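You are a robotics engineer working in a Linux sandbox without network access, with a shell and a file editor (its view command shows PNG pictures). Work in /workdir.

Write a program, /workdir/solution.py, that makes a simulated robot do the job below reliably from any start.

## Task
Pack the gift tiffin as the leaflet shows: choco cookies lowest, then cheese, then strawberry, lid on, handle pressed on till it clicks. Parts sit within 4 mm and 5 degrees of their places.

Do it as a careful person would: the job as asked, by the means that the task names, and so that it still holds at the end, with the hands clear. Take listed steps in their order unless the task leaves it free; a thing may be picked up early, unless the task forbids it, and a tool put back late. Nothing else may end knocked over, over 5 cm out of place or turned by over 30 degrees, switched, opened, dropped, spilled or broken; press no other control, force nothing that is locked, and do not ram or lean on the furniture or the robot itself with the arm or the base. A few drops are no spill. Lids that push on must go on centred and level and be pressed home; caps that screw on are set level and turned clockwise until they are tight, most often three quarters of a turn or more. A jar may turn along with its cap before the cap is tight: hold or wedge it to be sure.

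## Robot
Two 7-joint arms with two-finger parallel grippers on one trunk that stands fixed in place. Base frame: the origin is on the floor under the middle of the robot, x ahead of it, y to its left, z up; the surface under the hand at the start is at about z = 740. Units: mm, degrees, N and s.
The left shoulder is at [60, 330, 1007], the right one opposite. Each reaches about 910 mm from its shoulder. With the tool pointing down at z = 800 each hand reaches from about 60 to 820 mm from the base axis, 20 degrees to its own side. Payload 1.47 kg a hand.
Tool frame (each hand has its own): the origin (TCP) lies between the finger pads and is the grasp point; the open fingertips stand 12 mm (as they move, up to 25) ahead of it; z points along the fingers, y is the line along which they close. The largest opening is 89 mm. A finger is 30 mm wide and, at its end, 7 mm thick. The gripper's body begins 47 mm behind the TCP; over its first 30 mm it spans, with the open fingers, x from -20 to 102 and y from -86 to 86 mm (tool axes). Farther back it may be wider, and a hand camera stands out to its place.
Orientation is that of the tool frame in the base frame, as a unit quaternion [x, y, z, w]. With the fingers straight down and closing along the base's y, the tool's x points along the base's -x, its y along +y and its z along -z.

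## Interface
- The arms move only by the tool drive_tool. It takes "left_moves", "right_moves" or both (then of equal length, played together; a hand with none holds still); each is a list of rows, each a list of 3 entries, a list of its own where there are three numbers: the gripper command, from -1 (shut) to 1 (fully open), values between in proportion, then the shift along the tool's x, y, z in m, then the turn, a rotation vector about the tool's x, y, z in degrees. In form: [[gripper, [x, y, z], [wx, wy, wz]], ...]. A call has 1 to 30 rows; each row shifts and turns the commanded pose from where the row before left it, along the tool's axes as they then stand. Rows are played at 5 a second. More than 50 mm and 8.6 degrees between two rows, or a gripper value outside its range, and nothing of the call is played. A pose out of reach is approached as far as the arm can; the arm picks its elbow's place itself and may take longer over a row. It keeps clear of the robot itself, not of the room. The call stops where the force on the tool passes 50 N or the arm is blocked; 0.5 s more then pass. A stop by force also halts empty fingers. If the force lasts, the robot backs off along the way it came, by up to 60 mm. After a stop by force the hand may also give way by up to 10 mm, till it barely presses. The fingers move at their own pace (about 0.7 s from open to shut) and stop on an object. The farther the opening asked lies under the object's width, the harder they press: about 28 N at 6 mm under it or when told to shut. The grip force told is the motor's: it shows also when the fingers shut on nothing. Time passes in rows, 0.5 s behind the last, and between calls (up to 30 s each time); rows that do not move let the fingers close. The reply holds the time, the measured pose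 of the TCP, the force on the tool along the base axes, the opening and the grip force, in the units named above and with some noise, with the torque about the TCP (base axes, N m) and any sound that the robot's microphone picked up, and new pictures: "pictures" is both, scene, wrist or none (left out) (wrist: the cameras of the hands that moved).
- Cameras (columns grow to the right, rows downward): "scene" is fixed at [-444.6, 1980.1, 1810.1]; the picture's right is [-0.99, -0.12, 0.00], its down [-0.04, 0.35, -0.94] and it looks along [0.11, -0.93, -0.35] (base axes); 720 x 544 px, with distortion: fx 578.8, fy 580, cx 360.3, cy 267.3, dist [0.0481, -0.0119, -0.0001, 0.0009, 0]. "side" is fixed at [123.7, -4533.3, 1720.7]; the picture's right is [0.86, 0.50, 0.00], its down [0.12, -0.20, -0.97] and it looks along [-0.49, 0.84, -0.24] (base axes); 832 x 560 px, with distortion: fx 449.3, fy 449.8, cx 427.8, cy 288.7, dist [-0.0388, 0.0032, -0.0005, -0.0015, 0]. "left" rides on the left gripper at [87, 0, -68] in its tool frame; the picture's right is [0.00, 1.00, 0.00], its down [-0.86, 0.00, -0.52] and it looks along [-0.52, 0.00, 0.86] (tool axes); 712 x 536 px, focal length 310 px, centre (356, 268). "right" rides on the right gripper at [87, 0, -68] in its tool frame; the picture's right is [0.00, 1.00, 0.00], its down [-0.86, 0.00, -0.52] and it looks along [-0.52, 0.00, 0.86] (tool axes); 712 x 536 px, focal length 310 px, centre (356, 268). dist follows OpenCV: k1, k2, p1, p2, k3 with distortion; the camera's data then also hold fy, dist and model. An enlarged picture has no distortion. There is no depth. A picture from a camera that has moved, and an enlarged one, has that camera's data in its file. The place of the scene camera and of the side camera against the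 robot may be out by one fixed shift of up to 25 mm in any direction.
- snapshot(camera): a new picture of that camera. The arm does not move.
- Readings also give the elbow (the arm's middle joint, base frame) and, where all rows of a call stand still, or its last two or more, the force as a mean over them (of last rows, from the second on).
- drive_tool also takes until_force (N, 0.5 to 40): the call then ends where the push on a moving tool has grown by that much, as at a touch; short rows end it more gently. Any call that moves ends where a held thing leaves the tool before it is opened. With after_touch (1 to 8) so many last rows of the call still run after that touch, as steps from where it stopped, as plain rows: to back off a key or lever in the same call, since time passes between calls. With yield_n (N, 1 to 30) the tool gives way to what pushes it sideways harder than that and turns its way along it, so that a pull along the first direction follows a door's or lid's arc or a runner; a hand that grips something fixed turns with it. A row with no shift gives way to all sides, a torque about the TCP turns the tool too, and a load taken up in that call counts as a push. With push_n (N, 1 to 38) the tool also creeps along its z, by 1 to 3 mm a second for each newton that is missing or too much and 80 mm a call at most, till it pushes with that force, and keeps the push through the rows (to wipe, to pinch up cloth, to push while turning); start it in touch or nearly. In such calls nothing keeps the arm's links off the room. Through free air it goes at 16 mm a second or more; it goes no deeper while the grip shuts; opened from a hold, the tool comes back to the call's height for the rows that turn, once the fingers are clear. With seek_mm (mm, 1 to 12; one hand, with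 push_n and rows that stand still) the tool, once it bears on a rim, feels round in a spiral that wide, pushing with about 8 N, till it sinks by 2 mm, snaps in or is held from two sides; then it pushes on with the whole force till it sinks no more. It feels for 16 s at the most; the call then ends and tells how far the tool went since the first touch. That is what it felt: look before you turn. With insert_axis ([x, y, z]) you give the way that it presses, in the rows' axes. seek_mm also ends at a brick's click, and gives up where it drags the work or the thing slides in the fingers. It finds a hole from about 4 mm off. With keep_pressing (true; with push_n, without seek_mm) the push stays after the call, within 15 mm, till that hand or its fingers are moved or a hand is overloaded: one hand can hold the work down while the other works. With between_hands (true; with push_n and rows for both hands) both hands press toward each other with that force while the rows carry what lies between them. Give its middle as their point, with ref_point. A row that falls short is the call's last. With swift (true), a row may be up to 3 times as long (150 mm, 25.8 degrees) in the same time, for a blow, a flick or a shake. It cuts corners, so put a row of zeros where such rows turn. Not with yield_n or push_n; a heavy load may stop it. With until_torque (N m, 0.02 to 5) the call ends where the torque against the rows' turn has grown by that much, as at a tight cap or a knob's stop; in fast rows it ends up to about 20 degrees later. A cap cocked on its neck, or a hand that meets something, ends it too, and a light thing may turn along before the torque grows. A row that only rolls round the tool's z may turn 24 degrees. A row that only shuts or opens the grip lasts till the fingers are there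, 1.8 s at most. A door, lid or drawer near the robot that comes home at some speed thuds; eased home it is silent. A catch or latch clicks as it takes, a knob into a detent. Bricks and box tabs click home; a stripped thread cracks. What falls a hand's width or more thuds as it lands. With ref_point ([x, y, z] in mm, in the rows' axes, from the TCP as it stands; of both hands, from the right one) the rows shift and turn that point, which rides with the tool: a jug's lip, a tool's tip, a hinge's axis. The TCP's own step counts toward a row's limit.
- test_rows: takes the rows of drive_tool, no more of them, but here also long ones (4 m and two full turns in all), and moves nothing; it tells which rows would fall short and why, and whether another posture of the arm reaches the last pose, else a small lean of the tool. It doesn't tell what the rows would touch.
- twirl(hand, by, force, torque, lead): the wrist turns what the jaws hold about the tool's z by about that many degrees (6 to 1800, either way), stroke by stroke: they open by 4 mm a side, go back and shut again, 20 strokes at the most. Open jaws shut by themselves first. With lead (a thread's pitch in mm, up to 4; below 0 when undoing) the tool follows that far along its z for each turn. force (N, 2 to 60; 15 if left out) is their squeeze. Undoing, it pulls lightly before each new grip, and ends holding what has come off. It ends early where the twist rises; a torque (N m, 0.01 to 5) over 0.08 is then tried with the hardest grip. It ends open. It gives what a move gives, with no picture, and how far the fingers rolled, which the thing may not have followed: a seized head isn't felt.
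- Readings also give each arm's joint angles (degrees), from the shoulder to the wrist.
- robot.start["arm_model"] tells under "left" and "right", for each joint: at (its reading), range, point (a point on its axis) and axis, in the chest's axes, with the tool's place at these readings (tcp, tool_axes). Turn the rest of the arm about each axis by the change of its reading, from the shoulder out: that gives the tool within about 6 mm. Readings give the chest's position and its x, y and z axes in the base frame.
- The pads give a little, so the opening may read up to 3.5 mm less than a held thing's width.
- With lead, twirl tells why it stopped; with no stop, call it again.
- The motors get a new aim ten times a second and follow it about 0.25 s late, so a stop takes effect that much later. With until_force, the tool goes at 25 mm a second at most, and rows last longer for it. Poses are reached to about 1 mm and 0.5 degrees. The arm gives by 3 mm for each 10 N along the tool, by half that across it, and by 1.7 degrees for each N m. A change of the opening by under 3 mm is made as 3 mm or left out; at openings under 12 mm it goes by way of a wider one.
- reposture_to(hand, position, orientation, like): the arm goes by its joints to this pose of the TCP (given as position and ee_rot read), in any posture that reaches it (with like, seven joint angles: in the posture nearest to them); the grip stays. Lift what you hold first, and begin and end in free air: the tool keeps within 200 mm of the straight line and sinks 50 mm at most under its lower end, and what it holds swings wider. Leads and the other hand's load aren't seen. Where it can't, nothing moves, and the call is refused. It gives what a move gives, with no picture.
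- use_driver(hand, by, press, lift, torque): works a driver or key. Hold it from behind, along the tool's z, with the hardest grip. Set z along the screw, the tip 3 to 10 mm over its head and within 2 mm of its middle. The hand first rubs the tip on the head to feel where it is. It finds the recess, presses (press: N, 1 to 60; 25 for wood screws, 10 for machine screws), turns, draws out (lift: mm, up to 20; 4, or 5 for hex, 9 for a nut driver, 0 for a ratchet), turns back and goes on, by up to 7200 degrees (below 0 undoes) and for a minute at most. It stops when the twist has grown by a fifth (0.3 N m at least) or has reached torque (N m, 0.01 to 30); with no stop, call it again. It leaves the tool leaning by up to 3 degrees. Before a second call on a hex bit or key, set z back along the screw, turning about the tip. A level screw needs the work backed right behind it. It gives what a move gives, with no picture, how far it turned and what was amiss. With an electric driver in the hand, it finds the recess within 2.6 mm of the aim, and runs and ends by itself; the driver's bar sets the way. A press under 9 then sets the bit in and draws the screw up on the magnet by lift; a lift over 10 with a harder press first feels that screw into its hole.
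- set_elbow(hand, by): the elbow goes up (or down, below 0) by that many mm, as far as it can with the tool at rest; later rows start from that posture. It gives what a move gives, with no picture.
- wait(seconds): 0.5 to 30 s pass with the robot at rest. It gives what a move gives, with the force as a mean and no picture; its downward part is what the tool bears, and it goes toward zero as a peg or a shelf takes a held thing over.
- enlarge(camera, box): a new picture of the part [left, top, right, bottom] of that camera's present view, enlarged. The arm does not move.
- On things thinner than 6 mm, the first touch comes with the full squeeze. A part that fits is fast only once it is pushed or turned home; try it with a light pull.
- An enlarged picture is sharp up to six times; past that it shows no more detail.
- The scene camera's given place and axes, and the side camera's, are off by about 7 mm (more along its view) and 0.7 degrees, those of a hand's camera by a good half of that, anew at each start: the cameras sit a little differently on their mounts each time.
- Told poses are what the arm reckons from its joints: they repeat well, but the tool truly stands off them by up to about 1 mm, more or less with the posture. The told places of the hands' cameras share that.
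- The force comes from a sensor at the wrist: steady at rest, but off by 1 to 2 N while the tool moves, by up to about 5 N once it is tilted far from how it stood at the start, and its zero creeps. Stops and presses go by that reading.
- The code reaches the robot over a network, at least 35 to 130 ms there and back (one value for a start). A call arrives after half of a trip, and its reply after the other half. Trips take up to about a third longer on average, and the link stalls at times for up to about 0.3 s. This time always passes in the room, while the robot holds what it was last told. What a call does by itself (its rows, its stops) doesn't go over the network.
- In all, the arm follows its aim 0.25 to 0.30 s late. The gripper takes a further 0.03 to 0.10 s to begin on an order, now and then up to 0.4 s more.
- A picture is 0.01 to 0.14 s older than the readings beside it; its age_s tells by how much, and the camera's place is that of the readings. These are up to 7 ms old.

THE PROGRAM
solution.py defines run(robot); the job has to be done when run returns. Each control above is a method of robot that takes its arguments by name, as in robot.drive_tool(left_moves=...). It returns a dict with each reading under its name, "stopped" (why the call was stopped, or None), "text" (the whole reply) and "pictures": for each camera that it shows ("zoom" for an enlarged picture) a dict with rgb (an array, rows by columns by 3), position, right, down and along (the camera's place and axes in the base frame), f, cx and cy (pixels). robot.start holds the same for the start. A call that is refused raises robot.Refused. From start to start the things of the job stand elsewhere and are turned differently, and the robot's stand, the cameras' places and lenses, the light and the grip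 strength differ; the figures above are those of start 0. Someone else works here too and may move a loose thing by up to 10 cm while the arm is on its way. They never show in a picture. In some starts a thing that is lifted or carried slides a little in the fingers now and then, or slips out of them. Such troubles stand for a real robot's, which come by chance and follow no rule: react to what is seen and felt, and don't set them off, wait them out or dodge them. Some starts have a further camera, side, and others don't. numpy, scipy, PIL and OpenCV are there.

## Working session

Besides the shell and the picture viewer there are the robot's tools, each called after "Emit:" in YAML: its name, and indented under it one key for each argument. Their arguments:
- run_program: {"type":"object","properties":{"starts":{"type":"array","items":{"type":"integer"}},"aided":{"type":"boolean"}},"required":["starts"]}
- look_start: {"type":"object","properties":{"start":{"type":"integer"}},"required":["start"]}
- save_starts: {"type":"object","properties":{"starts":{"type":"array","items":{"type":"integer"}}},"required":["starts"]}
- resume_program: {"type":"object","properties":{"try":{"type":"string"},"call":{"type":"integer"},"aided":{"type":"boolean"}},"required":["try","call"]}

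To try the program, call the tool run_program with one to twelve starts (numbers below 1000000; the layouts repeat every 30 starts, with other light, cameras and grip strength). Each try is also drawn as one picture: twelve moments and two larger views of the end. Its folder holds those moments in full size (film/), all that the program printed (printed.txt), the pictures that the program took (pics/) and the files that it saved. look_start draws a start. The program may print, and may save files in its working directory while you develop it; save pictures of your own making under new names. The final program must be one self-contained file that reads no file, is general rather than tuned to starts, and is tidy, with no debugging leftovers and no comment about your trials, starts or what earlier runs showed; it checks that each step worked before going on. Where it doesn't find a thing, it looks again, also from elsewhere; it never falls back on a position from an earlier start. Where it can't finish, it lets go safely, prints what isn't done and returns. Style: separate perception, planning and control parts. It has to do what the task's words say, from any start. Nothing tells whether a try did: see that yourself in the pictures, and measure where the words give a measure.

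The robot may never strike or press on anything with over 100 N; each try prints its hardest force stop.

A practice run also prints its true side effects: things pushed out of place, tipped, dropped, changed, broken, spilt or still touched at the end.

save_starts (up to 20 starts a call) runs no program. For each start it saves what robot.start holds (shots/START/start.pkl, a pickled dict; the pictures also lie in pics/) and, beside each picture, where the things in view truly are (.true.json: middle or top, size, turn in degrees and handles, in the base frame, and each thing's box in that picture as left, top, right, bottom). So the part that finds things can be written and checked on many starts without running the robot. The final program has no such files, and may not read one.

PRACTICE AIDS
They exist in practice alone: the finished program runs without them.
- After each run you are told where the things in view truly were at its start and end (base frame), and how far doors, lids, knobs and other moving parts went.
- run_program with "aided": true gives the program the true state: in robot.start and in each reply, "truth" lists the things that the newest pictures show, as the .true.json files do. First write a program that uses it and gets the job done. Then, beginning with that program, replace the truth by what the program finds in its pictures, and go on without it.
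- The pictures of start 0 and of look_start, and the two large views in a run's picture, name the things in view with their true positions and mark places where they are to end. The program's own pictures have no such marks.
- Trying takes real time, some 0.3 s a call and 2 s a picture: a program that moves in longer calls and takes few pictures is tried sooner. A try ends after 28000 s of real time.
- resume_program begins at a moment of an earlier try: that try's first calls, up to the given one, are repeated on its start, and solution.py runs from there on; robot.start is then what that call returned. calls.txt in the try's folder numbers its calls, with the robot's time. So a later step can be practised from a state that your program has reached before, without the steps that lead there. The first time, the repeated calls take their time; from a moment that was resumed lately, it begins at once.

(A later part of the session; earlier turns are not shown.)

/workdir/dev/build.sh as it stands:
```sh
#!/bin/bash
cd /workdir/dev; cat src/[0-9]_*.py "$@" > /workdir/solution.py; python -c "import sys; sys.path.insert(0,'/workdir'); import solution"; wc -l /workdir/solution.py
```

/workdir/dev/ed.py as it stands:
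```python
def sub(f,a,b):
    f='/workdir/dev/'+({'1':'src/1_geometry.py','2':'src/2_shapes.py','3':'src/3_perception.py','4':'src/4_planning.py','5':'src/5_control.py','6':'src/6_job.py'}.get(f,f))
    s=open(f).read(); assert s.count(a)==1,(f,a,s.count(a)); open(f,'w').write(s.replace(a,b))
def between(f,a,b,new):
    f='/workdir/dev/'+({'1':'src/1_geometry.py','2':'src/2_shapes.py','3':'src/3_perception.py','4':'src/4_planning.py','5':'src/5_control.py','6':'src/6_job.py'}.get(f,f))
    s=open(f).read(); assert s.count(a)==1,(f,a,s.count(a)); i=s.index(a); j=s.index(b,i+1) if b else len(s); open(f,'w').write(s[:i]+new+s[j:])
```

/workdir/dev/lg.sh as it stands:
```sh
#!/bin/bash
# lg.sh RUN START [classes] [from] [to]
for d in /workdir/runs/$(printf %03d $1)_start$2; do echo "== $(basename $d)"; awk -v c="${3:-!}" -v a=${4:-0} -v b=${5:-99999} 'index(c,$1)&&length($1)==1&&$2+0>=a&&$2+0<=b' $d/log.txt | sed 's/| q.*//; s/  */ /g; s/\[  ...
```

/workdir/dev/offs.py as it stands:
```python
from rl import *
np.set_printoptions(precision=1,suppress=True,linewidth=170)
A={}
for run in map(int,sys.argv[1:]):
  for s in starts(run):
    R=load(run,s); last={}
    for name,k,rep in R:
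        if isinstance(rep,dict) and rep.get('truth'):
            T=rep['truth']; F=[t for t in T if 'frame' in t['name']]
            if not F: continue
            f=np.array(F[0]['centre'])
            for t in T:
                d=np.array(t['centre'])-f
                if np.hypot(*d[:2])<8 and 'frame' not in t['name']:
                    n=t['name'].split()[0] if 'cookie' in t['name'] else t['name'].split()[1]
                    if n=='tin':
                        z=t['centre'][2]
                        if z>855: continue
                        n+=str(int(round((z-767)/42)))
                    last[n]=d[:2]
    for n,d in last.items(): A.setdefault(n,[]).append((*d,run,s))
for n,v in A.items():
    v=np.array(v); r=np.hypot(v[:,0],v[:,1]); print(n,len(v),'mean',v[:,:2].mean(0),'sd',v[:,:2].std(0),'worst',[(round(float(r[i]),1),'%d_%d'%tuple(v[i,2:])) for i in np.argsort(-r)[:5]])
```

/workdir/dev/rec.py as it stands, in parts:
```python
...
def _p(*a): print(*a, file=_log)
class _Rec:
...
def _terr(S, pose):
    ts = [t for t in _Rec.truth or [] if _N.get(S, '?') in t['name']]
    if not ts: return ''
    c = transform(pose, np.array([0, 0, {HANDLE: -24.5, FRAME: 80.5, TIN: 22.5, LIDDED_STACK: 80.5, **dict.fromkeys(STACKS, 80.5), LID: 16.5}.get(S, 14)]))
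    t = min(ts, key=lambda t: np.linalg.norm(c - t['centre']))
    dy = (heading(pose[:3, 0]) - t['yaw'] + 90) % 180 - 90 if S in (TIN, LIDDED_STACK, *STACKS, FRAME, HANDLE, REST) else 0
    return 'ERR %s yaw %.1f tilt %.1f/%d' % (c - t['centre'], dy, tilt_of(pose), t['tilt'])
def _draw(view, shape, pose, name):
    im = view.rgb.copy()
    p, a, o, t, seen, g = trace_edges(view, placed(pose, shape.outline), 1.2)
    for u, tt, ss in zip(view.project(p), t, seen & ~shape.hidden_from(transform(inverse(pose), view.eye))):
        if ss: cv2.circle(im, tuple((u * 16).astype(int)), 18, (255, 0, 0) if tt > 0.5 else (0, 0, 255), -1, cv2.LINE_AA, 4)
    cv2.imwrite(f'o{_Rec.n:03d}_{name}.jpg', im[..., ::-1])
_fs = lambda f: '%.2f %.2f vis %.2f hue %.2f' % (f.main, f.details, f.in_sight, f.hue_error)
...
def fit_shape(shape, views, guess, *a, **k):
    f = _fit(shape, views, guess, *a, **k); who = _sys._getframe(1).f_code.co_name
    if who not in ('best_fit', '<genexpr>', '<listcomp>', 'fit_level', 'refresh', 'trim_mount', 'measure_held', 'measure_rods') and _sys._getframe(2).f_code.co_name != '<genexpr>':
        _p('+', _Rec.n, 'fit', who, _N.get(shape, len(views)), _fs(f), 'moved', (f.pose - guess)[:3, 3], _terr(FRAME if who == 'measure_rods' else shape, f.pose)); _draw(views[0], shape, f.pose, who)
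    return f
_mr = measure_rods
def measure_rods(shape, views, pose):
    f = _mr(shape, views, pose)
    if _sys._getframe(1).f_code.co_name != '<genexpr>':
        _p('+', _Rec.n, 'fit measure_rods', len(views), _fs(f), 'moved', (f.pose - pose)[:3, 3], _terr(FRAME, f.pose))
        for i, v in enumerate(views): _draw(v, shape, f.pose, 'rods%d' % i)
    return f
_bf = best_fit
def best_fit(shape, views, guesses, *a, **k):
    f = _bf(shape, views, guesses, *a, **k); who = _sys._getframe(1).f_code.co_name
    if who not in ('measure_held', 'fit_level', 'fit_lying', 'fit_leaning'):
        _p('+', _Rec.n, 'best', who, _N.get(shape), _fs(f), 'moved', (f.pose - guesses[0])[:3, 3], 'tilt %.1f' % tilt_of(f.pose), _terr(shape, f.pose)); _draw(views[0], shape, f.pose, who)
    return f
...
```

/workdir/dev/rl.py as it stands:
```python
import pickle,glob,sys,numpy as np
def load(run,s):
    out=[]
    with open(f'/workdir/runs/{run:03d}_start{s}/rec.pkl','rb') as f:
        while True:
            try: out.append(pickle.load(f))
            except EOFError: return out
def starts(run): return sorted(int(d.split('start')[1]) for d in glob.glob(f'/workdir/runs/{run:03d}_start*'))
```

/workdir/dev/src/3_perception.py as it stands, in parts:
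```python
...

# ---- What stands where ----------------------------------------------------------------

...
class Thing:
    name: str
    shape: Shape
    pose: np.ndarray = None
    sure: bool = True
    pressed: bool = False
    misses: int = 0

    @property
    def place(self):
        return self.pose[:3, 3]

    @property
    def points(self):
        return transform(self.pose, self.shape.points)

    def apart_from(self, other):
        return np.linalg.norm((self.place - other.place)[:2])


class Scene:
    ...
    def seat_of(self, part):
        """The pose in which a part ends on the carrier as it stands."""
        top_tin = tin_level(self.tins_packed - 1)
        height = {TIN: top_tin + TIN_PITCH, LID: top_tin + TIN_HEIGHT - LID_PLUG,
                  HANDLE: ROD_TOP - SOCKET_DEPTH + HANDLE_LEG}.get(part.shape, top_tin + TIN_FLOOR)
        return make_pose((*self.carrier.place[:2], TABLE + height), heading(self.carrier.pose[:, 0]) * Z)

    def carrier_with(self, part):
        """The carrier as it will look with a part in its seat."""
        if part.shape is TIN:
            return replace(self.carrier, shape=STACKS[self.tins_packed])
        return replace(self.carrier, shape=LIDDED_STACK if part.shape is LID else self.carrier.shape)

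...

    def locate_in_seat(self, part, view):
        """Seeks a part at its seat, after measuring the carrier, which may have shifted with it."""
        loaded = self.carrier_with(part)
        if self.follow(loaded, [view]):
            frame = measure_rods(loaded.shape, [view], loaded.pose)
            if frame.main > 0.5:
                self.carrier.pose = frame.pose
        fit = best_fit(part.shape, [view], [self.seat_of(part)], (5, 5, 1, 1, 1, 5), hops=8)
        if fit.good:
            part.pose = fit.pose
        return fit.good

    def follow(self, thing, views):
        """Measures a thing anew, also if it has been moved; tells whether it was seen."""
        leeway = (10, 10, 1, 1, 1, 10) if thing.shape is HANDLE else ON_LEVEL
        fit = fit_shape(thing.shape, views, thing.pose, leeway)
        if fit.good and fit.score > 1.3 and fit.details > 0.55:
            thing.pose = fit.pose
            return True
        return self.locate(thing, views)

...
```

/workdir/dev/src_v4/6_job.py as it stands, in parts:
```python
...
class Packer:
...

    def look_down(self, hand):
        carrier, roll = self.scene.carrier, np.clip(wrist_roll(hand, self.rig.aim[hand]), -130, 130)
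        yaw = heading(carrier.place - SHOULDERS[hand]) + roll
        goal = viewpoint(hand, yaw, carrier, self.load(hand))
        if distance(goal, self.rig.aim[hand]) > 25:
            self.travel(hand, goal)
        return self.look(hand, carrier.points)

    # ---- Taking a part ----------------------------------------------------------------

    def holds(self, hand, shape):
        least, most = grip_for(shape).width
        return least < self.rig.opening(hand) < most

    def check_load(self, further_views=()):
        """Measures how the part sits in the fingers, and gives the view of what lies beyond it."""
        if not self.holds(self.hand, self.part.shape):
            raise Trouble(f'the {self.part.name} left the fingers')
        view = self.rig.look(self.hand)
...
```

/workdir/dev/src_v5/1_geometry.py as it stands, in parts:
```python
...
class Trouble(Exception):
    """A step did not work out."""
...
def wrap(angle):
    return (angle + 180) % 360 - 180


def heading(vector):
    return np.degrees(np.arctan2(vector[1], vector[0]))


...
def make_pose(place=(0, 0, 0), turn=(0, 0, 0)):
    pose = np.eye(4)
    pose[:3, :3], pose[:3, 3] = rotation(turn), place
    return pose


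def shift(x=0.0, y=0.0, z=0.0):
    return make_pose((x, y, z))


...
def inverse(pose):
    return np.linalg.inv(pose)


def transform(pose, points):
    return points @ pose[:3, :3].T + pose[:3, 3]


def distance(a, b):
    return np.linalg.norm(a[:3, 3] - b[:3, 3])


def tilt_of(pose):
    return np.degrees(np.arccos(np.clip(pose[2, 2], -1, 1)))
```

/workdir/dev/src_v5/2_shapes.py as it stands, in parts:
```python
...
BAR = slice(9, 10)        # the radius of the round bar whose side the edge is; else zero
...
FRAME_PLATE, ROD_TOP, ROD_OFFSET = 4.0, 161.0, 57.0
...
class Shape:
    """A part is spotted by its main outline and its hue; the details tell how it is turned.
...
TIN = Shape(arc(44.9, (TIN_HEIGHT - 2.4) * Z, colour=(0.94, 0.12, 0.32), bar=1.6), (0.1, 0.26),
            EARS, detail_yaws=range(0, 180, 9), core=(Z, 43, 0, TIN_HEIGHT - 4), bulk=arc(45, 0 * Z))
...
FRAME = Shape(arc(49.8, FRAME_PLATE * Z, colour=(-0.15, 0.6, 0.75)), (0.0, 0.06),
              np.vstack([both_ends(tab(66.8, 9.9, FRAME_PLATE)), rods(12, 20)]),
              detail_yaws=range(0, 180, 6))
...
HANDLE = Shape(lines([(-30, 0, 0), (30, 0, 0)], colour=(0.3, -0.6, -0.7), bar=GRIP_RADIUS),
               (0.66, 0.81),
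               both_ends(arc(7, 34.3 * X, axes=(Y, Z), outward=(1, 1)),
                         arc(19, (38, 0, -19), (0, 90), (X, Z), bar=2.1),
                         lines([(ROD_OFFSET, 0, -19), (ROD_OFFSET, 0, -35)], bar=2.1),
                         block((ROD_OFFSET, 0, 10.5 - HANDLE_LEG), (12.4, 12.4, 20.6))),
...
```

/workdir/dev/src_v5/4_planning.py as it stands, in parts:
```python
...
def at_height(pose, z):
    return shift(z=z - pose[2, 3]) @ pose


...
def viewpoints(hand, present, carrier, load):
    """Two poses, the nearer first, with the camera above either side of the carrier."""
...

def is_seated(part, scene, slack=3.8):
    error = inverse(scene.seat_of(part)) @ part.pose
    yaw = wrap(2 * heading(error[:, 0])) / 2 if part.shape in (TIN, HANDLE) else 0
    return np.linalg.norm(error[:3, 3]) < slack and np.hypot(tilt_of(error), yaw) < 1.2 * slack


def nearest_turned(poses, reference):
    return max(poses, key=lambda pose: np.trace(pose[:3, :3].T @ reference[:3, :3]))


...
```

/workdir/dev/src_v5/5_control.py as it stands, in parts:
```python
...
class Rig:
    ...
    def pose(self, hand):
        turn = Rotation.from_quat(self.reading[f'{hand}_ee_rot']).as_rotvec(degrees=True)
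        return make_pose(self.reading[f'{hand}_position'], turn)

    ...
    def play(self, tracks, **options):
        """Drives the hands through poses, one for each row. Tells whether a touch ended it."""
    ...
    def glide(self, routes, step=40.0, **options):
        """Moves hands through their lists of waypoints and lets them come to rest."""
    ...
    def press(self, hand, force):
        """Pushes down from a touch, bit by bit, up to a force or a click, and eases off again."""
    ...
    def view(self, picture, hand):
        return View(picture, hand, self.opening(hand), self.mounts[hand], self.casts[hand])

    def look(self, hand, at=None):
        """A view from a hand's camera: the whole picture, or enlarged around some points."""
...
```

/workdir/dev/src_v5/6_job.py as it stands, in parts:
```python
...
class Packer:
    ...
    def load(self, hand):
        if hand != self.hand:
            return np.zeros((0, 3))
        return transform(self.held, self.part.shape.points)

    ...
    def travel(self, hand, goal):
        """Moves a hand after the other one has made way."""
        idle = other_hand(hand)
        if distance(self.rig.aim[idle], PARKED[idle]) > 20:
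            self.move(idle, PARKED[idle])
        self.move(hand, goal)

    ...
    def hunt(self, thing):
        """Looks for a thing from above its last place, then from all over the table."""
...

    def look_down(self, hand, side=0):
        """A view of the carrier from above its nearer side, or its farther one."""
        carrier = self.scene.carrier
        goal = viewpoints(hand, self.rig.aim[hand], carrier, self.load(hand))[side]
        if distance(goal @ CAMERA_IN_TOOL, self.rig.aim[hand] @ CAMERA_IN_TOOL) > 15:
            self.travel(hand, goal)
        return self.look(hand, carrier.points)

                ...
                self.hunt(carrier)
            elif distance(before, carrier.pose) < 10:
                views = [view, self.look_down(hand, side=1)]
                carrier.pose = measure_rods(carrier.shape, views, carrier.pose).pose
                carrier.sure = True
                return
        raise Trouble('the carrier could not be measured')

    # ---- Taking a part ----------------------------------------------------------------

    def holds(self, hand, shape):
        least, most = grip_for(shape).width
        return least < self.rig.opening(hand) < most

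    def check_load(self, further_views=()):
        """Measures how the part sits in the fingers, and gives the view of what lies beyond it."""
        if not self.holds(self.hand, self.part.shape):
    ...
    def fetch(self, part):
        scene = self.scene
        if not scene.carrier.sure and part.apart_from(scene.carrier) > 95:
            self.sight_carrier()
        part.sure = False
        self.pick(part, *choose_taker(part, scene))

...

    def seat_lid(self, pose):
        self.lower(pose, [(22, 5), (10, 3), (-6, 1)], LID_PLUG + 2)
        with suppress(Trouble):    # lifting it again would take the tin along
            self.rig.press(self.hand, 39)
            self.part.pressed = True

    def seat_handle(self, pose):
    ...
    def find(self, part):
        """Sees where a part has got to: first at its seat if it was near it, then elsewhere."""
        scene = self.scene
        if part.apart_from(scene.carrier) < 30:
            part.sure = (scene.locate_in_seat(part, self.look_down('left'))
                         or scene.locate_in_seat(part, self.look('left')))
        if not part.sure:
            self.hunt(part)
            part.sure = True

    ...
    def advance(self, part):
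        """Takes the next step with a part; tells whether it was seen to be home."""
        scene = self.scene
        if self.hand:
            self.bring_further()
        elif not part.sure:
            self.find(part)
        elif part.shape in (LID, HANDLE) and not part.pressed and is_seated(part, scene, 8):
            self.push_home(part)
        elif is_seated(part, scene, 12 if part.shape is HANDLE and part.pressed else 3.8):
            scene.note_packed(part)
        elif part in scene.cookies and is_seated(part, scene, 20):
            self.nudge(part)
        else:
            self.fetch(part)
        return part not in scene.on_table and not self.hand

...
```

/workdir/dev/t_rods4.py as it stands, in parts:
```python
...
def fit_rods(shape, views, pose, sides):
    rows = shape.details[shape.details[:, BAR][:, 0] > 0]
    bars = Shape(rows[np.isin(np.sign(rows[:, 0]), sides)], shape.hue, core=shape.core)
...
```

```bash
cd /workdir/dev; grep -l 'heard: crash' /workdir/runs/*/log.txt; python - <<'E'
from ed import *
between('3','def measure_rods','# ---- What stands where','''def fit_rods(carrier, views, sides):
    rows = carrier.shape.details
    rows = rows[(rows[:, BAR.start] > 0) & np.isin(np.sign(rows[:, 0]), sides)]
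    bars = Shape(rows, carrier.shape.hue, core=carrier.shape.core)
    fits = [fit_shape(bars, views, carrier.pose @ shift(*guess), (1, 1, 0, 0, 0, 1), reach=2)
            for guess in itertools.product(range(-4, 5, 2), repeat=2)]
    return max(fits, key=lambda fit: fit.main - 0.015 * distance(fit.pose, carrier.pose))


def measure_rods(carrier, views):
    """The frame's pose by its two rods; what sits on them has some play."""
    fits = [fit_rods(carrier, views, side) for side in (1, -1)]
    a, b = transform(fits[0].pose, ROD_OFFSET * X), transform(fits[1].pose, -ROD_OFFSET * X)
    fainter = min(fits, key=lambda fit: fit.main)
    return replace(fainter, pose=make_pose((a + b) / 2, heading(a - b) * Z))


def anchor(view, carrier):
    """Shifts a far view so that it shows the carrier's rods where they stand."""
    fit = fit_rods(carrier, [view], (1, -1))
    if fit.main > 0.4:
        view.pose = make_pose(carrier.place - fit.pose[:3, 3]) @ view.pose


''')
between('3','    def locate_in_seat','    def follow','''    def measure_carrier(self, carrier, views):
        """Measures the carrier, as it is loaded, also if it has been moved; tells if it was seen."""
        before, fit = carrier.pose, measure_rods(carrier, views)
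        self.carrier.sure = False
        if fit.main < 0.7:
            if not self.follow(carrier, views):
                return False
            fit = measure_rods(carrier, views)
        self.carrier.pose, self.carrier.sure = fit.pose, distance(fit.pose, before) < 10
        return True

    def locate_in_seat(self, part, views):
        """Seeks a part at its seat, after measuring the carrier, which may have shifted with it."""
        if part.shape is not HANDLE:    # which hides the rods
            self.measure_carrier(self.carrier_with(part), views)
        fit = best_fit(part.shape, views, [self.seat_of(part)], (5, 5, 1, 1, 1, 5), hops=12)
        if fit.good:
            part.pose = fit.pose
            part.checks += 1
        return fit.good

''')
sub('3','''    misses: int = 0
''','''    misses: int = 0    # how often it stopped above its seat
    checks: int = 0    # how often it was measured at its seat
''')
between('4','def is_seated','def nearest_turned','''def is_near_seat(part, scene, slack):
    error = inverse(scene.seat_of(part)) @ part.pose
    yaw = wrap(2 * heading(error[:, 0])) / 2 if part.shape in (TIN, HANDLE) else 0
    return (np.linalg.norm(error[:2, 3]) < slack
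            and max(abs(error[2, 3]), np.hypot(tilt_of(error), yaw)) < max(slack, 4))


def is_home(part, scene):
    """Whether a part can be left as it is. At first more is asked than has to be."""
    if part.shape is HANDLE:
        return part.pressed and is_near_seat(part, scene, 12)
    return is_near_seat(part, scene, 3.8 if part.shape is TIN or part.checks > 2 else 2.8)


''')
between('6','    def look_down','    # ---- Taking a part','''    def look_down(self, hand):
        """Views of the carrier from above both its sides."""
        carrier, views = self.scene.carrier, []
        for goal in viewpoints(hand, self.rig.aim[hand], carrier, self.load(hand)):
            self.travel(hand, goal)
            views.append(self.look(hand, carrier.points))
        return views

    def sight_carrier(self):
        carrier = self.scene.carrier
        for _ in range(4):
            if not self.scene.measure_carrier(carrier, self.look_down(self.hand or 'left')):
                self.hunt(carrier)
            if carrier.sure:
                return
        raise Trouble('the carrier could not be measured')

''')
sub('6','''        if not scene.carrier.sure and part.apart_from(scene.carrier) > 95:
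            self.sight_carrier()
''','''        if part.apart_from(scene.carrier) < 95:
            scene.carrier.sure = False
        elif not scene.carrier.sure:
            self.sight_carrier()
''')
sub('6','''        with suppress(Trouble):    # lifting it again would take the tin along
            self.rig.press(self.hand, 39)
            self.part.pressed = True
''','''        with suppress(Trouble):    # lifting it again might take the tin along
            rig.press(hand, 39)
            self.part.pressed = True
            rig.glide({hand: [at_height(pose, rig.pose(hand)[2, 3] + 1.5)]})    # tips off the dome
''')
sub('6','''    def seat_lid(self, pose):
''','''    def seat_lid(self, pose):
        hand, rig = self.hand, self.rig
''')
sub('6','''            part.sure = (scene.locate_in_seat(part, self.look_down('left'))
                         or scene.locate_in_seat(part, self.look('left')))
''','''            part.sure = (scene.locate_in_seat(part, self.look_down('left'))
                         or scene.locate_in_seat(part, [self.look('left')]))
''')
sub('6','not part.pressed and is_seated(part, scene, 8)','not part.pressed and is_near_seat(part, scene, 8)')
sub('6','is_seated(part, scene, 12 if part.shape is HANDLE and part.pressed else 3.8)','is_home(part, scene)')
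sub('6','is_seated(part, scene, 20)','is_near_seat(part, scene, 20)')
between('rec.py','def measure_rods','_bf = best_fit','''def measure_rods(carrier, views):
    f = _mr(carrier, views)
    _p('+' if f.main > 0.75 else '!', _Rec.n, 'fit measure_rods', len(views), _fs(f), 'moved', (f.pose - carrier.pose)[:3, 3], _terr(FRAME, f.pose))
    for i, v in enumerate(views): _draw(v, carrier.shape, f.pose, 'rods%d' % i)
    return f
''')
E
```

```text
/workdir/runs/012_start33/log.txt
```

```bash
cd /workdir/dev; python - <<'E'
from ed import *
between('3','    def measure_carrier','    def follow','''    def measure_carrier(self, carrier, views):
        """Measures a carrier by its rods, also if it has been moved; tells whether it was seen."""
        fit = measure_rods(carrier, views)
        if fit.main < 0.7:
            if not self.follow(carrier, views):
                return False
            fit = measure_rods(carrier, views)
        carrier.pose = fit.pose
        return True

    def locate_in_seat(self, part, views):
        fit = best_fit(part.shape, views, [self.seat_of(part)], (5, 5, 1, 1, 1, 5), hops=12)
        if fit.good:
            part.pose = fit.pose
            part.checks += 1
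        return fit.good

''')
between('6','    def sight_carrier','    # ---- Taking a part','''    def sight_carrier(self, carrier):
        """Measures the carrier, taking it to be loaded as this one is, and gives the views."""
        scene = self.scene
        for _ in range(4):
            views = self.look_down(self.hand or 'left')
            seen = scene.measure_carrier(carrier, views)
            if not seen:
                self.hunt(carrier)
            scene.carrier.sure = seen and distance(carrier.pose, before) < 10
            scene.carrier.pose = carrier.pose
            if scene.carrier.sure:
                return views
        raise Trouble('the carrier could not be measured')

'''.replace("            views = self.look_down(self.hand or 'left')\n","            before, views = carrier.pose, self.look_down(self.hand or 'left')\n"))
sub('6','''        elif not scene.carrier.sure:
            self.sight_carrier()''','''        elif not scene.carrier.sure:
            self.sight_carrier(scene.carrier)''')
sub('6','self.sight_carrier()','self.sight_carrier(carrier)')
between('6','''        if part.apart_from(scene.carrier) < 30:''','''        if not part.sure:
            self.hunt''','''        if part.apart_from(scene.carrier) < 30:
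            if part.shape is HANDLE:    # in its seat it hides the rods
                part.sure = scene.locate_in_seat(part, self.look_down('left'))
            if not part.sure:
                part.sure = scene.locate_in_seat(part, self.sight_carrier(scene.carrier_with(part)))
''')
E
./build.sh rec.py; cat ev.py
```

```text
1829 /workdir/solution.py
"""Judges the end state of aided runs from the last recorded truth."""
from rl import *
import re
np.set_printoptions(precision=1)
for run in map(int,sys.argv[1:]):
  for s in starts(run):
    d=f'/workdir/runs/{run:03d}_start{s}'; L=open(d+'/log.txt').read()
    tr=re.findall(r'! (\d+) TROUBLE (.*)',L); t=re.findall(r' t(\d+) ',L)[-1]
    print(run,s,t+'s',open(d+'/printed.txt').read().replace('\n',' ').replace('The tiffin is packed and its handle has clicked.','OK'),'|',*[n+':'+('SLIP' if 'left the tool' in m else m[:45])+';' for n,m in tr],*re.findall(r'! \d+ (push_home \w+|nudge|lay_down)',L))
```

Emit:
run_program:
  starts: [93,90,98,99,100,101,102,103,104,105,106,107]
  aided: true

```text
start 93: the program ran to its end; ended at 644 s after 293 calls; force stops 0; side effects: none; picture: runs/027_start93/film.png
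truly, at the start (base frame, mm): tiffin carrier frame middle [463.0, 148.0, 820.0], turned -90.0 degrees; enamel tin middle [301.0, 222.0, 762.0], turned 104.0 degrees; choco cookie stack middle [290.0, 17.0, 754.0], turned -56.0 degrees; enamel tin middle [327.0, 412.0, 762.0], turned -4.0 degrees; cheese cookie stack middle [362.0, -146.0, 754.0], turned -114.0 degrees; enamel tin middle [512.0, 503.0, 762.0], turned 46.0 degrees; strawberry cookie stack middle [236.0, -117.0, 754.0], turned -38.0 degrees; enamel lid middle [503.0, -29.0, 756.0], turned 40.0 degrees; carrying handle middle [575.0, -215.0, 748.0], turned -112.0 degrees; handle rest middle [470.0, -200.0, 752.0], turned -90.0 degrees; tiffin leaflet middle [726.0, 121.0, 873.0], turned -82.0 degrees
truly, at the end (base frame, mm): tiffin carrier frame middle [464.0, 148.0, 820.0], turned -90.0 degrees; enamel tin middle [465.0, 147.0, 767.0], turned 90.0 degrees; enamel tin middle [465.0, 147.0, 809.0], turned -90.0 degrees; cheese cookie stack middle [464.0, 148.0, 808.0], turned -118.0 degrees; enamel tin middle [463.0, 148.0, 851.0], turned -90.0 degrees; strawberry cookie stack middle [463.0, 149.0, 850.0], turned -36.0 degrees; enamel lid middle [463.0, 149.0, 884.0], turned 32.0 degrees; carrying handle middle [464.0, 148.0, 921.0], turned 90.0 degrees
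The tiffin is packed and its handle has clicked.
cpu 44

start 90: the program ran to its end; ended at 905 s after 435 calls; force stops 0; side effects: none; picture: runs/027_start90/film.png
truly, at the start (base frame, mm): tiffin carrier frame middle [354.0, 149.0, 820.0], turned -178.0 degrees; enamel tin middle [490.0, 246.0, 762.0], turned 93.0 degrees; choco cookie stack middle [374.0, -258.0, 754.0], turned -168.0 degrees; enamel tin middle [558.0, 488.0, 762.0], turned 46.0 degrees; cheese cookie stack middle [367.0, -171.0, 754.0], turned 161.0 degrees; enamel tin middle [337.0, 336.0, 762.0], turned 41.0 degrees; strawberry cookie stack middle [561.0, -26.0, 754.0], turned -60.0 degrees; enamel lid middle [501.0, 93.0, 756.0], turned -177.0 degrees; carrying handle middle [508.0, -225.0, 756.0], turned -173.0 degrees; handle rest middle [541.0, -181.0, 752.0], turned -106.0 degrees; tiffin leaflet middle [759.0, 240.0, 873.0], turned -90.0 degrees
truly, at the end (base frame, mm): tiffin carrier frame middle [360.0, 154.0, 820.0], turned -167.0 degrees; enamel tin middle [361.0, 154.0, 767.0], turned -168.0 degrees; choco cookie stack middle [360.0, 154.0, 766.0], turned -101.0 degrees; enamel tin middle [361.0, 153.0, 851.0], turned 13.0 degrees; cheese cookie stack middle [360.0, 154.0, 808.0], turned -158.0 degrees; enamel tin middle [361.0, 153.0, 809.0], turned 13.0 degrees; strawberry cookie stack middle [359.0, 153.0, 850.0], turned -8.0 degrees; enamel lid middle [360.0, 154.0, 884.0], turned -169.0 degrees; carrying handle middle [360.0, 154.0, 921.0], turned -168.0 degrees
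The tiffin is packed and its handle has clicked.
cpu 52

start 98: the program ran to its end; ended at 605 s after 279 calls; force stops 0; side effects: none; picture: runs/027_start98/film.png
truly, at the start (base frame, mm): tiffin carrier frame middle [556.0, 269.0, 820.0], turned 82.0 degrees; enamel tin middle [291.0, 298.0, 762.0], turned -122.0 degrees; choco cookie stack middle [322.0, -59.0, 754.0], turned -161.0 degrees; enamel tin middle [517.0, 472.0, 762.0], turned 1.0 degrees; cheese cookie stack middle [446.0, -170.0, 754.0], turned -172.0 degrees; enamel tin middle [342.0, 573.0, 762.0], turned 97.0 degrees; strawberry cookie stack middle [245.0, 123.0, 754.0], turned 124.0 degrees; enamel lid middle [440.0, 37.0, 756.0], turned -76.0 degrees; carrying handle middle [611.0, -125.0, 756.0], turned -74.0 degrees; handle rest middle [624.0, -63.0, 752.0], turned -55.0 degrees
truly, at the end (base frame, mm): tiffin carrier frame middle [556.0, 268.0, 820.0], turned 82.0 degrees; enamel tin middle [557.0, 268.0, 809.0], turned -98.0 degrees; choco cookie stack middle [556.0, 268.0, 766.0], turned -46.0 degrees; enamel tin middle [556.0, 268.0, 767.0], turned 83.0 degrees; cheese cookie stack middle [557.0, 267.0, 808.0], turned -77.0 degrees; enamel tin middle [556.0, 268.0, 851.0], turned 82.0 degrees; enamel lid middle [556.0, 269.0, 884.0], turned -44.0 degrees; carrying handle middle [556.0, 268.0, 921.0], turned -98.0 degrees
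The tiffin is packed and its handle has clicked.
cpu 37

start 99: the program ran to its end; ended at 646 s after 295 calls; force stops 0; side effects: none; picture: runs/027_start99/film.png
truly, at the start (base frame, mm): tiffin carrier frame middle [430.0, 129.0, 820.0], turned 73.0 degrees; enamel tin middle [363.0, 353.0, 762.0], turned -176.0 degrees; choco cookie stack middle [322.0, 257.0, 754.0], turned -90.0 degrees; enamel tin middle [525.0, 336.0, 762.0], turned 81.0 degrees; cheese cookie stack middle [579.0, 90.0, 754.0], turned 82.0 degrees; enamel tin middle [436.0, 565.0, 762.0], turned 62.0 degrees; strawberry cookie stack middle [284.0, 19.0, 754.0], turned 26.0 degrees; enamel lid middle [386.0, -279.0, 756.0], turned -51.0 degrees; carrying handle middle [554.0, -256.0, 756.0], turned -166.0 degrees; handle rest middle [582.0, -186.0, 752.0], turned -105.0 degrees; tiffin leaflet middle [766.0, 164.0, 873.0], turned -99.0 degrees
truly, at the end (base frame, mm): tiffin carrier frame middle [430.0, 128.0, 820.0], turned 73.0 degrees; enamel tin middle [431.0, 128.0, 809.0], turned 73.0 degrees; choco cookie stack middle [430.0, 127.0, 766.0], turned -140.0 degrees; enamel tin middle [431.0, 127.0, 767.0], turned -107.0 degrees; cheese cookie stack middle [431.0, 128.0, 808.0], turned 70.0 degrees; enamel tin middle [431.0, 128.0, 851.0], turned -107.0 degrees; strawberry cookie stack middle [432.0, 128.0, 850.0], turned -12.0 degrees; enamel lid middle [430.0, 128.0, 884.0], turned -17.0 degrees; carrying handle middle [430.0, 128.0, 921.0], turned 73.0 degrees
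The tiffin is packed and its handle has clicked.
cpu 44

start 100: the program ran to its end; ended at 596 s after 280 calls; force stops 0; side effects: none; picture: runs/027_start100/film.png
truly, at the start (base frame, mm): tiffin carrier frame middle [335.0, 322.0, 820.0], turned -63.0 degrees; enamel tin middle [248.0, 500.0, 762.0], turned -103.0 degrees; choco cookie stack middle [238.0, -39.0, 754.0], turned -17.0 degrees; enamel tin middle [435.0, 493.0, 762.0], turned -24.0 degrees; cheese cookie stack middle [448.0, 92.0, 754.0], turned 7.0 degrees; enamel tin middle [411.0, 721.0, 762.0], turned 33.0 degrees; strawberry cookie stack middle [356.0, -66.0, 754.0], turned 80.0 degrees; enamel lid middle [326.0, 150.0, 756.0], turned 68.0 degrees; carrying handle middle [516.0, 236.0, 748.0], turned 45.0 degrees; handle rest middle [470.0, -50.0, 752.0], turned -90.0 degrees; tiffin leaflet middle [709.0, 273.0, 873.0], turned -89.0 degrees
truly, at the end (base frame, mm): tiffin carrier frame middle [336.0, 322.0, 820.0], turned -64.0 degrees; enamel tin middle [337.0, 321.0, 767.0], turned 116.0 degrees; choco cookie stack middle [337.0, 321.0, 766.0], turned 5.0 degrees; enamel tin middle [337.0, 321.0, 809.0], turned -64.0 degrees; cheese cookie stack middle [337.0, 322.0, 808.0], turned 28.0 degrees; enamel tin middle [337.0, 321.0, 851.0], turned -64.0 degrees; strawberry cookie stack middle [336.0, 321.0, 850.0], turned 86.0 degrees; enamel lid middle [336.0, 322.0, 884.0], turned 115.0 degrees; carrying handle middle [336.0, 322.0, 921.0], turned 116.0 degrees; pineapple roll pack middle [380.0, -840.0, 749.0], turned -5.0 degrees
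The tiffin is packed and its handle has clicked.
cpu 36

start 101: the program ran to its end; ended at 656 s after 306 calls; force stops 0; side effects: none; picture: runs/027_start101/film.png
truly, at the start (base frame, mm): tiffin carrier frame middle [430.0, 264.0, 820.0], turned -175.0 degrees; enamel tin middle [331.0, 471.0, 762.0], turned 4.0 degrees; choco cookie stack middle [225.0, -143.0, 754.0], turned -12.0 degrees; enamel tin middle [510.0, 454.0, 762.0], turned -77.0 degrees; cheese cookie stack middle [296.0, 159.0, 754.0], turned 8.0 degrees; enamel tin middle [350.0, 678.0, 762.0], turned 109.0 degrees; strawberry cookie stack middle [237.0, 56.0, 754.0], turned 176.0 degrees; enamel lid middle [422.0, 87.0, 756.0], turned 33.0 degrees; carrying handle middle [375.0, -94.0, 762.0], turned -41.0 degrees; handle rest middle [351.0, -127.0, 752.0], turned -68.0 degrees; tiffin leaflet middle [721.0, 212.0, 873.0], turned -79.0 degrees
truly, at the end (base frame, mm): tiffin carrier frame middle [430.0, 264.0, 820.0], turned -175.0 degrees; enamel tin middle [431.0, 263.0, 809.0], turned 5.0 degrees; choco cookie stack middle [430.0, 264.0, 766.0], turned 36.0 degrees; enamel tin middle [431.0, 264.0, 767.0], turned -174.0 degrees; cheese cookie stack middle [430.0, 265.0, 808.0], turned 23.0 degrees; enamel tin middle [430.0, 264.0, 851.0], turned 5.0 degrees; strawberry cookie stack middle [428.0, 264.0, 850.0], turned -134.0 degrees; enamel lid middle [430.0, 264.0, 884.0], turned 63.0 degrees; carrying handle middle [430.0, 264.0, 921.0], turned -175.0 degrees
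The tiffin is packed and its handle has clicked.
cpu 39

start 102: the program ran to its end; ended at 563 s after 254 calls; force stops 0; side effects: none; picture: runs/027_start102/film.png
truly, at the start (base frame, mm): tiffin carrier frame middle [488.0, 230.0, 820.0], turned 8.0 degrees; enamel tin middle [358.0, 437.0, 762.0], turned -73.0 degrees; choco cookie stack middle [353.0, 189.0, 754.0], turned 83.0 degrees; enamel tin middle [523.0, 490.0, 762.0], turned -12.0 degrees; cheese cookie stack middle [336.0, 26.0, 754.0], turned 131.0 degrees; enamel tin middle [475.0, 676.0, 762.0], turned -176.0 degrees; strawberry cookie stack middle [438.0, 3.0, 754.0], turned 4.0 degrees; enamel lid middle [528.0, 102.0, 756.0], turned -100.0 degrees; carrying handle middle [359.0, -108.0, 748.0], turned 163.0 degrees; handle rest middle [520.0, -50.0, 752.0], turned -90.0 degrees; tiffin leaflet middle [787.0, 303.0, 873.0], turned -83.0 degrees
truly, at the end (base frame, mm): tiffin carrier frame middle [488.0, 230.0, 820.0], turned 7.0 degrees; enamel tin middle [488.0, 230.0, 767.0], turned -173.0 degrees; enamel tin middle [488.0, 230.0, 809.0], turned 7.0 degrees; cheese cookie stack middle [487.0, 230.0, 808.0], turned 152.0 degrees; enamel tin middle [488.0, 230.0, 851.0], turned -173.0 degrees; strawberry cookie stack middle [486.0, 230.0, 850.0], turned 10.0 degrees; enamel lid middle [487.0, 230.0, 884.0], turned -56.0 degrees; carrying handle middle [488.0, 230.0, 921.0], turned -172.0 degrees; pineapple roll pack middle [430.0, -840.0, 749.0], turned -5.0 degrees
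The tiffin is packed and its handle has clicked.
cpu 38

start 103: the program ran to its end; ended at 776 s after 342 calls; force stops 0; side effects: none; picture: runs/027_start103/film.png
truly, at the start (base frame, mm): tiffin carrier frame middle [547.0, 284.0, 820.0], turned -2.0 degrees; enamel tin middle [312.0, 407.0, 762.0], turned 173.0 degrees; choco cookie stack middle [292.0, 210.0, 754.0], turned -11.0 degrees; enamel tin middle [475.0, 565.0, 762.0], turned 170.0 degrees; cheese cookie stack middle [292.0, 57.0, 754.0], turned -128.0 degrees; enamel tin middle [337.0, 607.0, 762.0], turned 91.0 degrees; strawberry cookie stack middle [439.0, 52.0, 754.0], turned 128.0 degrees; enamel lid middle [392.0, 207.0, 756.0], turned 98.0 degrees; carrying handle middle [474.0, -105.0, 756.0], turned -57.0 degrees; handle rest middle [565.0, -99.0, 752.0], turned -102.0 degrees; tiffin leaflet middle [775.0, 266.0, 873.0], turned -100.0 degrees
truly, at the end (base frame, mm): tiffin carrier frame middle [548.0, 284.0, 820.0], turned -2.0 degrees; enamel tin middle [548.0, 284.0, 767.0], turned 178.0 degrees; choco cookie stack middle [548.0, 284.0, 766.0], turned -20.0 degrees; enamel tin middle [549.0, 284.0, 809.0], turned 178.0 degrees; cheese cookie stack middle [548.0, 285.0, 808.0], turned -117.0 degrees; enamel tin middle [548.0, 284.0, 851.0], turned -2.0 degrees; strawberry cookie stack middle [547.0, 285.0, 850.0], turned 162.0 degrees; enamel lid middle [547.0, 284.0, 884.0], turned 114.0 degrees; carrying handle middle [548.0, 284.0, 921.0], turned 178.0 degrees; pineapple roll pack middle [430.0, -840.0, 749.0], turned -5.0 degrees
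The tiffin is packed and its handle has clicked.
cpu 53

start 104: the program ran to its end; ended at 603 s after 279 calls; force stops 0; side effects: none; picture: runs/027_start104/film.png
truly, at the start (base frame, mm): tiffin carrier frame middle [397.0, 119.0, 820.0], turned 86.0 degrees; enamel tin middle [336.0, 282.0, 762.0], turned 85.0 degrees; choco cookie stack middle [292.0, 116.0, 754.0], turned 85.0 degrees; enamel tin middle [513.0, 306.0, 762.0], turned -117.0 degrees; cheese cookie stack middle [258.0, -65.0, 754.0], turned 10.0 degrees; enamel tin middle [418.0, 558.0, 762.0], turned 27.0 degrees; strawberry cookie stack middle [539.0, 63.0, 754.0], turned 11.0 degrees; enamel lid middle [420.0, -40.0, 756.0], turned 90.0 degrees; carrying handle middle [324.0, -302.0, 748.0], turned -174.0 degrees; handle rest middle [470.0, -200.0, 752.0], turned -90.0 degrees; tiffin leaflet middle [718.0, 65.0, 873.0], turned -94.0 degrees
truly, at the end (base frame, mm): tiffin carrier frame middle [397.0, 119.0, 820.0], turned 87.0 degrees; enamel tin middle [398.0, 118.0, 767.0], turned 87.0 degrees; choco cookie stack middle [397.0, 121.0, 766.0], turned 18.0 degrees; enamel tin middle [398.0, 119.0, 809.0], turned 87.0 degrees; cheese cookie stack middle [397.0, 120.0, 808.0], turned 13.0 degrees; enamel tin middle [398.0, 120.0, 851.0], turned -93.0 degrees; strawberry cookie stack middle [397.0, 120.0, 850.0], turned -15.0 degrees; enamel lid middle [396.0, 120.0, 884.0], turned 86.0 degrees; carrying handle middle [397.0, 119.0, 921.0], turned 87.0 degrees
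The tiffin is packed and its handle has clicked.
cpu 37

start 105: the program ran to its end; ended at 640 s after 289 calls; force stops 0; side effects: none; picture: runs/027_start105/film.png
truly, at the start (base frame, mm): tiffin carrier frame middle [427.0, -16.0, 820.0], turned -91.0 degrees; enamel tin middle [424.0, 266.0, 762.0], turned -76.0 degrees; choco cookie stack middle [559.0, -268.0, 754.0], turned 155.0 degrees; enamel tin middle [583.0, 274.0, 762.0], turned -101.0 degrees; cheese cookie stack middle [466.0, -221.0, 754.0], turned 12.0 degrees; enamel tin middle [564.0, 511.0, 762.0], turned 104.0 degrees; strawberry cookie stack middle [446.0, -344.0, 754.0], turned 91.0 degrees; enamel lid middle [642.0, 51.0, 756.0], turned 90.0 degrees; carrying handle middle [709.0, -192.0, 754.0], turned -82.0 degrees
truly, at the end (base frame, mm): tiffin carrier frame middle [427.0, -17.0, 820.0], turned -93.0 degrees; enamel tin middle [427.0, -18.0, 767.0], turned -93.0 degrees; choco cookie stack middle [428.0, -18.0, 766.0], turned -155.0 degrees; enamel tin middle [428.0, -18.0, 809.0], turned 87.0 degrees; cheese cookie stack middle [428.0, -18.0, 808.0], turned 4.0 degrees; enamel tin middle [428.0, -18.0, 851.0], turned -93.0 degrees; strawberry cookie stack middle [428.0, -17.0, 850.0], turned 157.0 degrees; enamel lid middle [427.0, -18.0, 884.0], turned 68.0 degrees; carrying handle middle [427.0, -17.0, 921.0], turned 87.0 degrees
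The tiffin is packed and its handle has clicked.
cpu 40

start 106: the program ran to its end; ended at 568 s after 254 calls; force stops 0; side effects: none; picture: runs/027_start106/film.png
truly, at the start (base frame, mm): tiffin carrier frame middle [553.0, 238.0, 820.0], turned 44.0 degrees; enamel tin middle [373.0, 365.0, 762.0], turned 46.0 degrees; choco cookie stack middle [366.0, 192.0, 754.0], turned 75.0 degrees; enamel tin middle [572.0, 474.0, 762.0], turned -44.0 degrees; cheese cookie stack middle [464.0, -115.0, 754.0], turned -32.0 degrees; enamel tin middle [395.0, 649.0, 762.0], turned 158.0 degrees; strawberry cookie stack middle [449.0, 108.0, 754.0], turned -100.0 degrees; enamel lid middle [617.0, 60.0, 756.0], turned -8.0 degrees; carrying handle middle [588.0, -214.0, 754.0], turned -32.0 degrees; handle rest middle [581.0, -136.0, 752.0], turned -102.0 degrees
truly, at the end (base frame, mm): tiffin carrier frame middle [554.0, 238.0, 820.0], turned 44.0 degrees; enamel tin middle [554.0, 239.0, 767.0], turned 44.0 degrees; choco cookie stack middle [554.0, 239.0, 766.0], turned 113.0 degrees; enamel tin middle [555.0, 238.0, 809.0], turned 44.0 degrees; cheese cookie stack middle [554.0, 238.0, 808.0], turned 26.0 degrees; enamel tin middle [554.0, 239.0, 851.0], turned -136.0 degrees; strawberry cookie stack middle [553.0, 238.0, 850.0], turned -73.0 degrees; enamel lid middle [553.0, 238.0, 884.0], turned 25.0 degrees; carrying handle middle [554.0, 238.0, 921.0], turned -136.0 degrees
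The tiffin is packed and its handle has clicked.
cpu 36

start 107: the program ran to its end; ended at 670 s after 306 calls; force stops 0; side effects: none; picture: runs/027_start107/film.png
truly, at the start (base frame, mm): tiffin carrier frame middle [511.0, 59.0, 820.0], turned 81.0 degrees; enamel tin middle [390.0, 296.0, 762.0], turned 56.0 degrees; choco cookie stack middle [627.0, -190.0, 754.0], turned 17.0 degrees; enamel tin middle [573.0, 256.0, 762.0], turned -65.0 degrees; cheese cookie stack middle [383.0, -55.0, 754.0], turned -51.0 degrees; enamel tin middle [445.0, 508.0, 762.0], turned -169.0 degrees; strawberry cookie stack middle [621.0, 21.0, 754.0], turned -94.0 degrees; enamel lid middle [496.0, -81.0, 756.0], turned 90.0 degrees; carrying handle middle [386.0, -326.0, 753.0], turned 45.0 degrees; handle rest middle [435.0, -238.0, 752.0], turned -70.0 degrees; tiffin leaflet middle [829.0, 136.0, 873.0], turned -96.0 degrees
truly, at the end (base frame, mm): tiffin carrier frame middle [511.0, 58.0, 820.0], turned 80.0 degrees; enamel tin middle [510.0, 57.0, 809.0], turned -100.0 degrees; choco cookie stack middle [511.0, 57.0, 766.0], turned 60.0 degrees; enamel tin middle [512.0, 57.0, 767.0], turned -100.0 degrees; cheese cookie stack middle [510.0, 57.0, 808.0], turned -65.0 degrees; enamel tin middle [511.0, 57.0, 851.0], turned 80.0 degrees; strawberry cookie stack middle [511.0, 58.0, 850.0], turned -156.0 degrees; enamel lid middle [510.0, 57.0, 884.0], turned 131.0 degrees; carrying handle middle [511.0, 58.0, 921.0], turned 80.0 degrees
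The tiffin is packed and its handle has clicked.
cpu 43
```

```bash
cd /workdir/dev; python ev.py 27; python offs.py 27; ./lg.sh 27 90 '!>'
```

```text
27 90 905s OK cpu 52  | 366:the handle stopped 17 mm above the seat; 382:the handle stopped 17 mm above the seat; 398:the handle stopped 17 mm above the seat;
27 93 644s OK cpu 44  | 76:the tin had moved; push_home handle
27 98 605s OK cpu 37  | 155:the robot refused a call: it found no way the; push_home handle
27 99 646s OK cpu 44  | 30:SLIP; 71:the choco cookies had moved;
27 100 596s OK cpu 36  | 236:the robot refused a call: it found no way the;
27 101 656s OK cpu 39  | 186:the lid had moved; push_home handle
27 102 563s OK cpu 38  |
27 103 776s OK cpu 53  | 33:the robot refused a call: it found no way the; 228:SLIP; 245:SLIP; 261:SLIP; push_home handle
27 104 603s OK cpu 37  |
27 105 640s OK cpu 40  | lay_down
27 106 568s OK cpu 36  |
27 107 670s OK cpu 43  | 28:the tin had moved; 96:the robot refused a call: it found no way the; push_home handle
tin0 12 mean [ 0.6 -0.4] sd [0.5 0.6] worst [(1.4, '27_93'), (1.4, '27_99'), (1.4, '27_100'), (1.4, '27_104'), (1.4, '27_107')]
choco 12 mean [0.2 0. ] sd [0.4 0.9] worst [(2.0, '27_104'), (1.4, '27_100'), (1.4, '27_105'), (1.0, '27_93'), (1.0, '27_107')]
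tin1 12 mean [ 0.8 -0.5] sd [0.6 0.5] worst [(1.4, '27_90'), (1.4, '27_93'), (1.4, '27_101'), (1.4, '27_100'), (1.4, '27_107')]
cheese 12 mean [0.2 0. ] sd [0.7 0.7] worst [(1.4, '27_98'), (1.4, '27_105'), (1.4, '27_107'), (1.0, '27_99'), (1.0, '27_102')]
tin2 12 mean [ 0.3 -0.2] sd [0.6 0.7] worst [(1.4, '27_90'), (1.4, '27_100'), (1.4, '27_105'), (1.4, '27_104'), (1.0, '27_107')]
strawberry 12 mean [-0.4  0. ] sd [1.1 0.7] worst [(2.0, '27_99'), (2.0, '27_101'), (2.0, '27_102'), (1.4, '27_90'), (1.4, '27_103')]
lid 12 mean [-0.5  0.1] sd [0.5 0.6] worst [(1.4, '27_93'), (1.4, '27_104'), (1.4, '27_107'), (1.0, '27_98'), (1.0, '27_106')]
handle 12 mean [0. 0.] sd [0. 0.] worst [(0.0, '27_90'), (0.0, '27_93'), (0.0, '27_98'), (0.0, '27_99'), (0.0, '27_100')]
== 027_start90
> 25 pick tin left
! 33 held enamel tin 0.91 0.93 vis 0.63 hue 0.01 slid [-3.7 -0.1 0.1] [-0.4 -0.6 3.3] ERR [-0.4 -1.5 -1.6] yaw -0.4 tilt 0.6/0
> 33 seat
> 49 pick choco cookies left
! 57 held choco 0.94 0.93 vis 0.40 hue 0.07 slid [-3.4 0. 2.5] [-0. 0. -0.] ERR [-0.2 -2.4 -2.4] yaw 0.0 tilt 0.4/0
> 57 seat
> 73 pick tin left
! 81 held enamel tin 0.78 0.92 vis 0.61 hue 0.02 slid [-4.6 0.1 -1.] [0.1 -0.3 -4.6] ERR [1.2 0.9 -2.] yaw 0.4 tilt 0.6/0
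> 81 seat
> 97 pick tin left
! 105 held enamel tin 0.80 0.96 vis 0.56 hue 0.01 slid [-3. -0.1 -4.9] [-0.6 -1.3 2.] ERR [1.6 0.2 -1.5] yaw 0.4 tilt 2.6/2
> 105 seat
> 125 pick tin left
! 133 held enamel tin 0.79 0.95 vis 0.56 hue 0.01 slid [-2.7 -0.1 -4.9] [-0.6 -1. 1.5] ERR [1.1 0.3 -1.4] yaw -0.4 tilt 2.1/2
> 133 seat
> 156 pick tin left
! 164 held enamel tin 0.80 0.95 vis 0.57 hue 0.01 slid [-2.9 -0.1 -4.3] [-0.4 -1.4 1.9] ERR [1.4 0.6 -1.3] yaw 0.4 tilt 2.4/2
> 164 seat
> 184 pick cheese cookies left
! 192 held cheese 0.87 0.89 vis 0.41 hue 0.12 slid [-4.7 -0. 2.2] [-0. -0. 0.] ERR [0.8 -2.3 -2.8] yaw 0.0 tilt 0.0/0
> 192 seat
> 214 pick tin left
! 222 held enamel tin 0.90 0.90 vis 0.61 hue 0.02 slid [-2.8 0. -0.2] [-0. -0.2 -1.8] ERR [1.5 1.6 -2.1] yaw 0.3 tilt 0.0/0
> 222 seat
> 241 pick tin left
! 249 held enamel tin 0.77 0.95 vis 0.59 hue 0.01 slid [-2.4 -0. -3.4] [-0.3 -1.4 1.2] ERR [1.9 0.7 -1.6] yaw -0.1 tilt 2.8/3
> 249 seat
> 269 pick strawberry cookies left
! 278 held strawberry 0.92 0.90 vis 0.41 hue 0.04 slid [-2.6 0. -1.] [-0. 0. -0.] ERR [2.3 -3. -0.6] yaw 0.0 tilt 0.0/0
> 278 seat
> 297 pick lid left
! 305 held lid 0.96 0.99 vis 0.77 hue 0.32 slid [-3.6 0. 0.7] [-0. -1.8 -0.] ERR [1.6 -0.6 -2.7] yaw 0.0 tilt 2.2/0
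> 305 seat
> 335 pick handle right
> 344 hand_over
> 354 seat
! 359 held carrying 0.75 0.75 vis 0.54 hue 0.66 slid [-3.4 0.7 -3.4] [-0.1 -0.1 0.4] ERR [-1.2 -0.6 0.9] yaw -0.3 tilt 0.0/1
! 366 TROUBLE the handle stopped 17 mm above the seat
> 366 recover handle
> 368 seat
! 382 TROUBLE the handle stopped 17 mm above the seat
> 382 recover handle
> 384 seat
! 398 TROUBLE the handle stopped 17 mm above the seat
> 398 recover handle
> 400 seat
! 415 t871 drive l n5 [370.5 161.9 959.6] e [1. 0.5 -12.2] 1.2 F [-2.8 -0.1 1.] w 17.5 27.4 stopped in row 5 (left hand): it sank and bears again, or is held from two sides; the commanded pose is now 
> 432 recover handle
```

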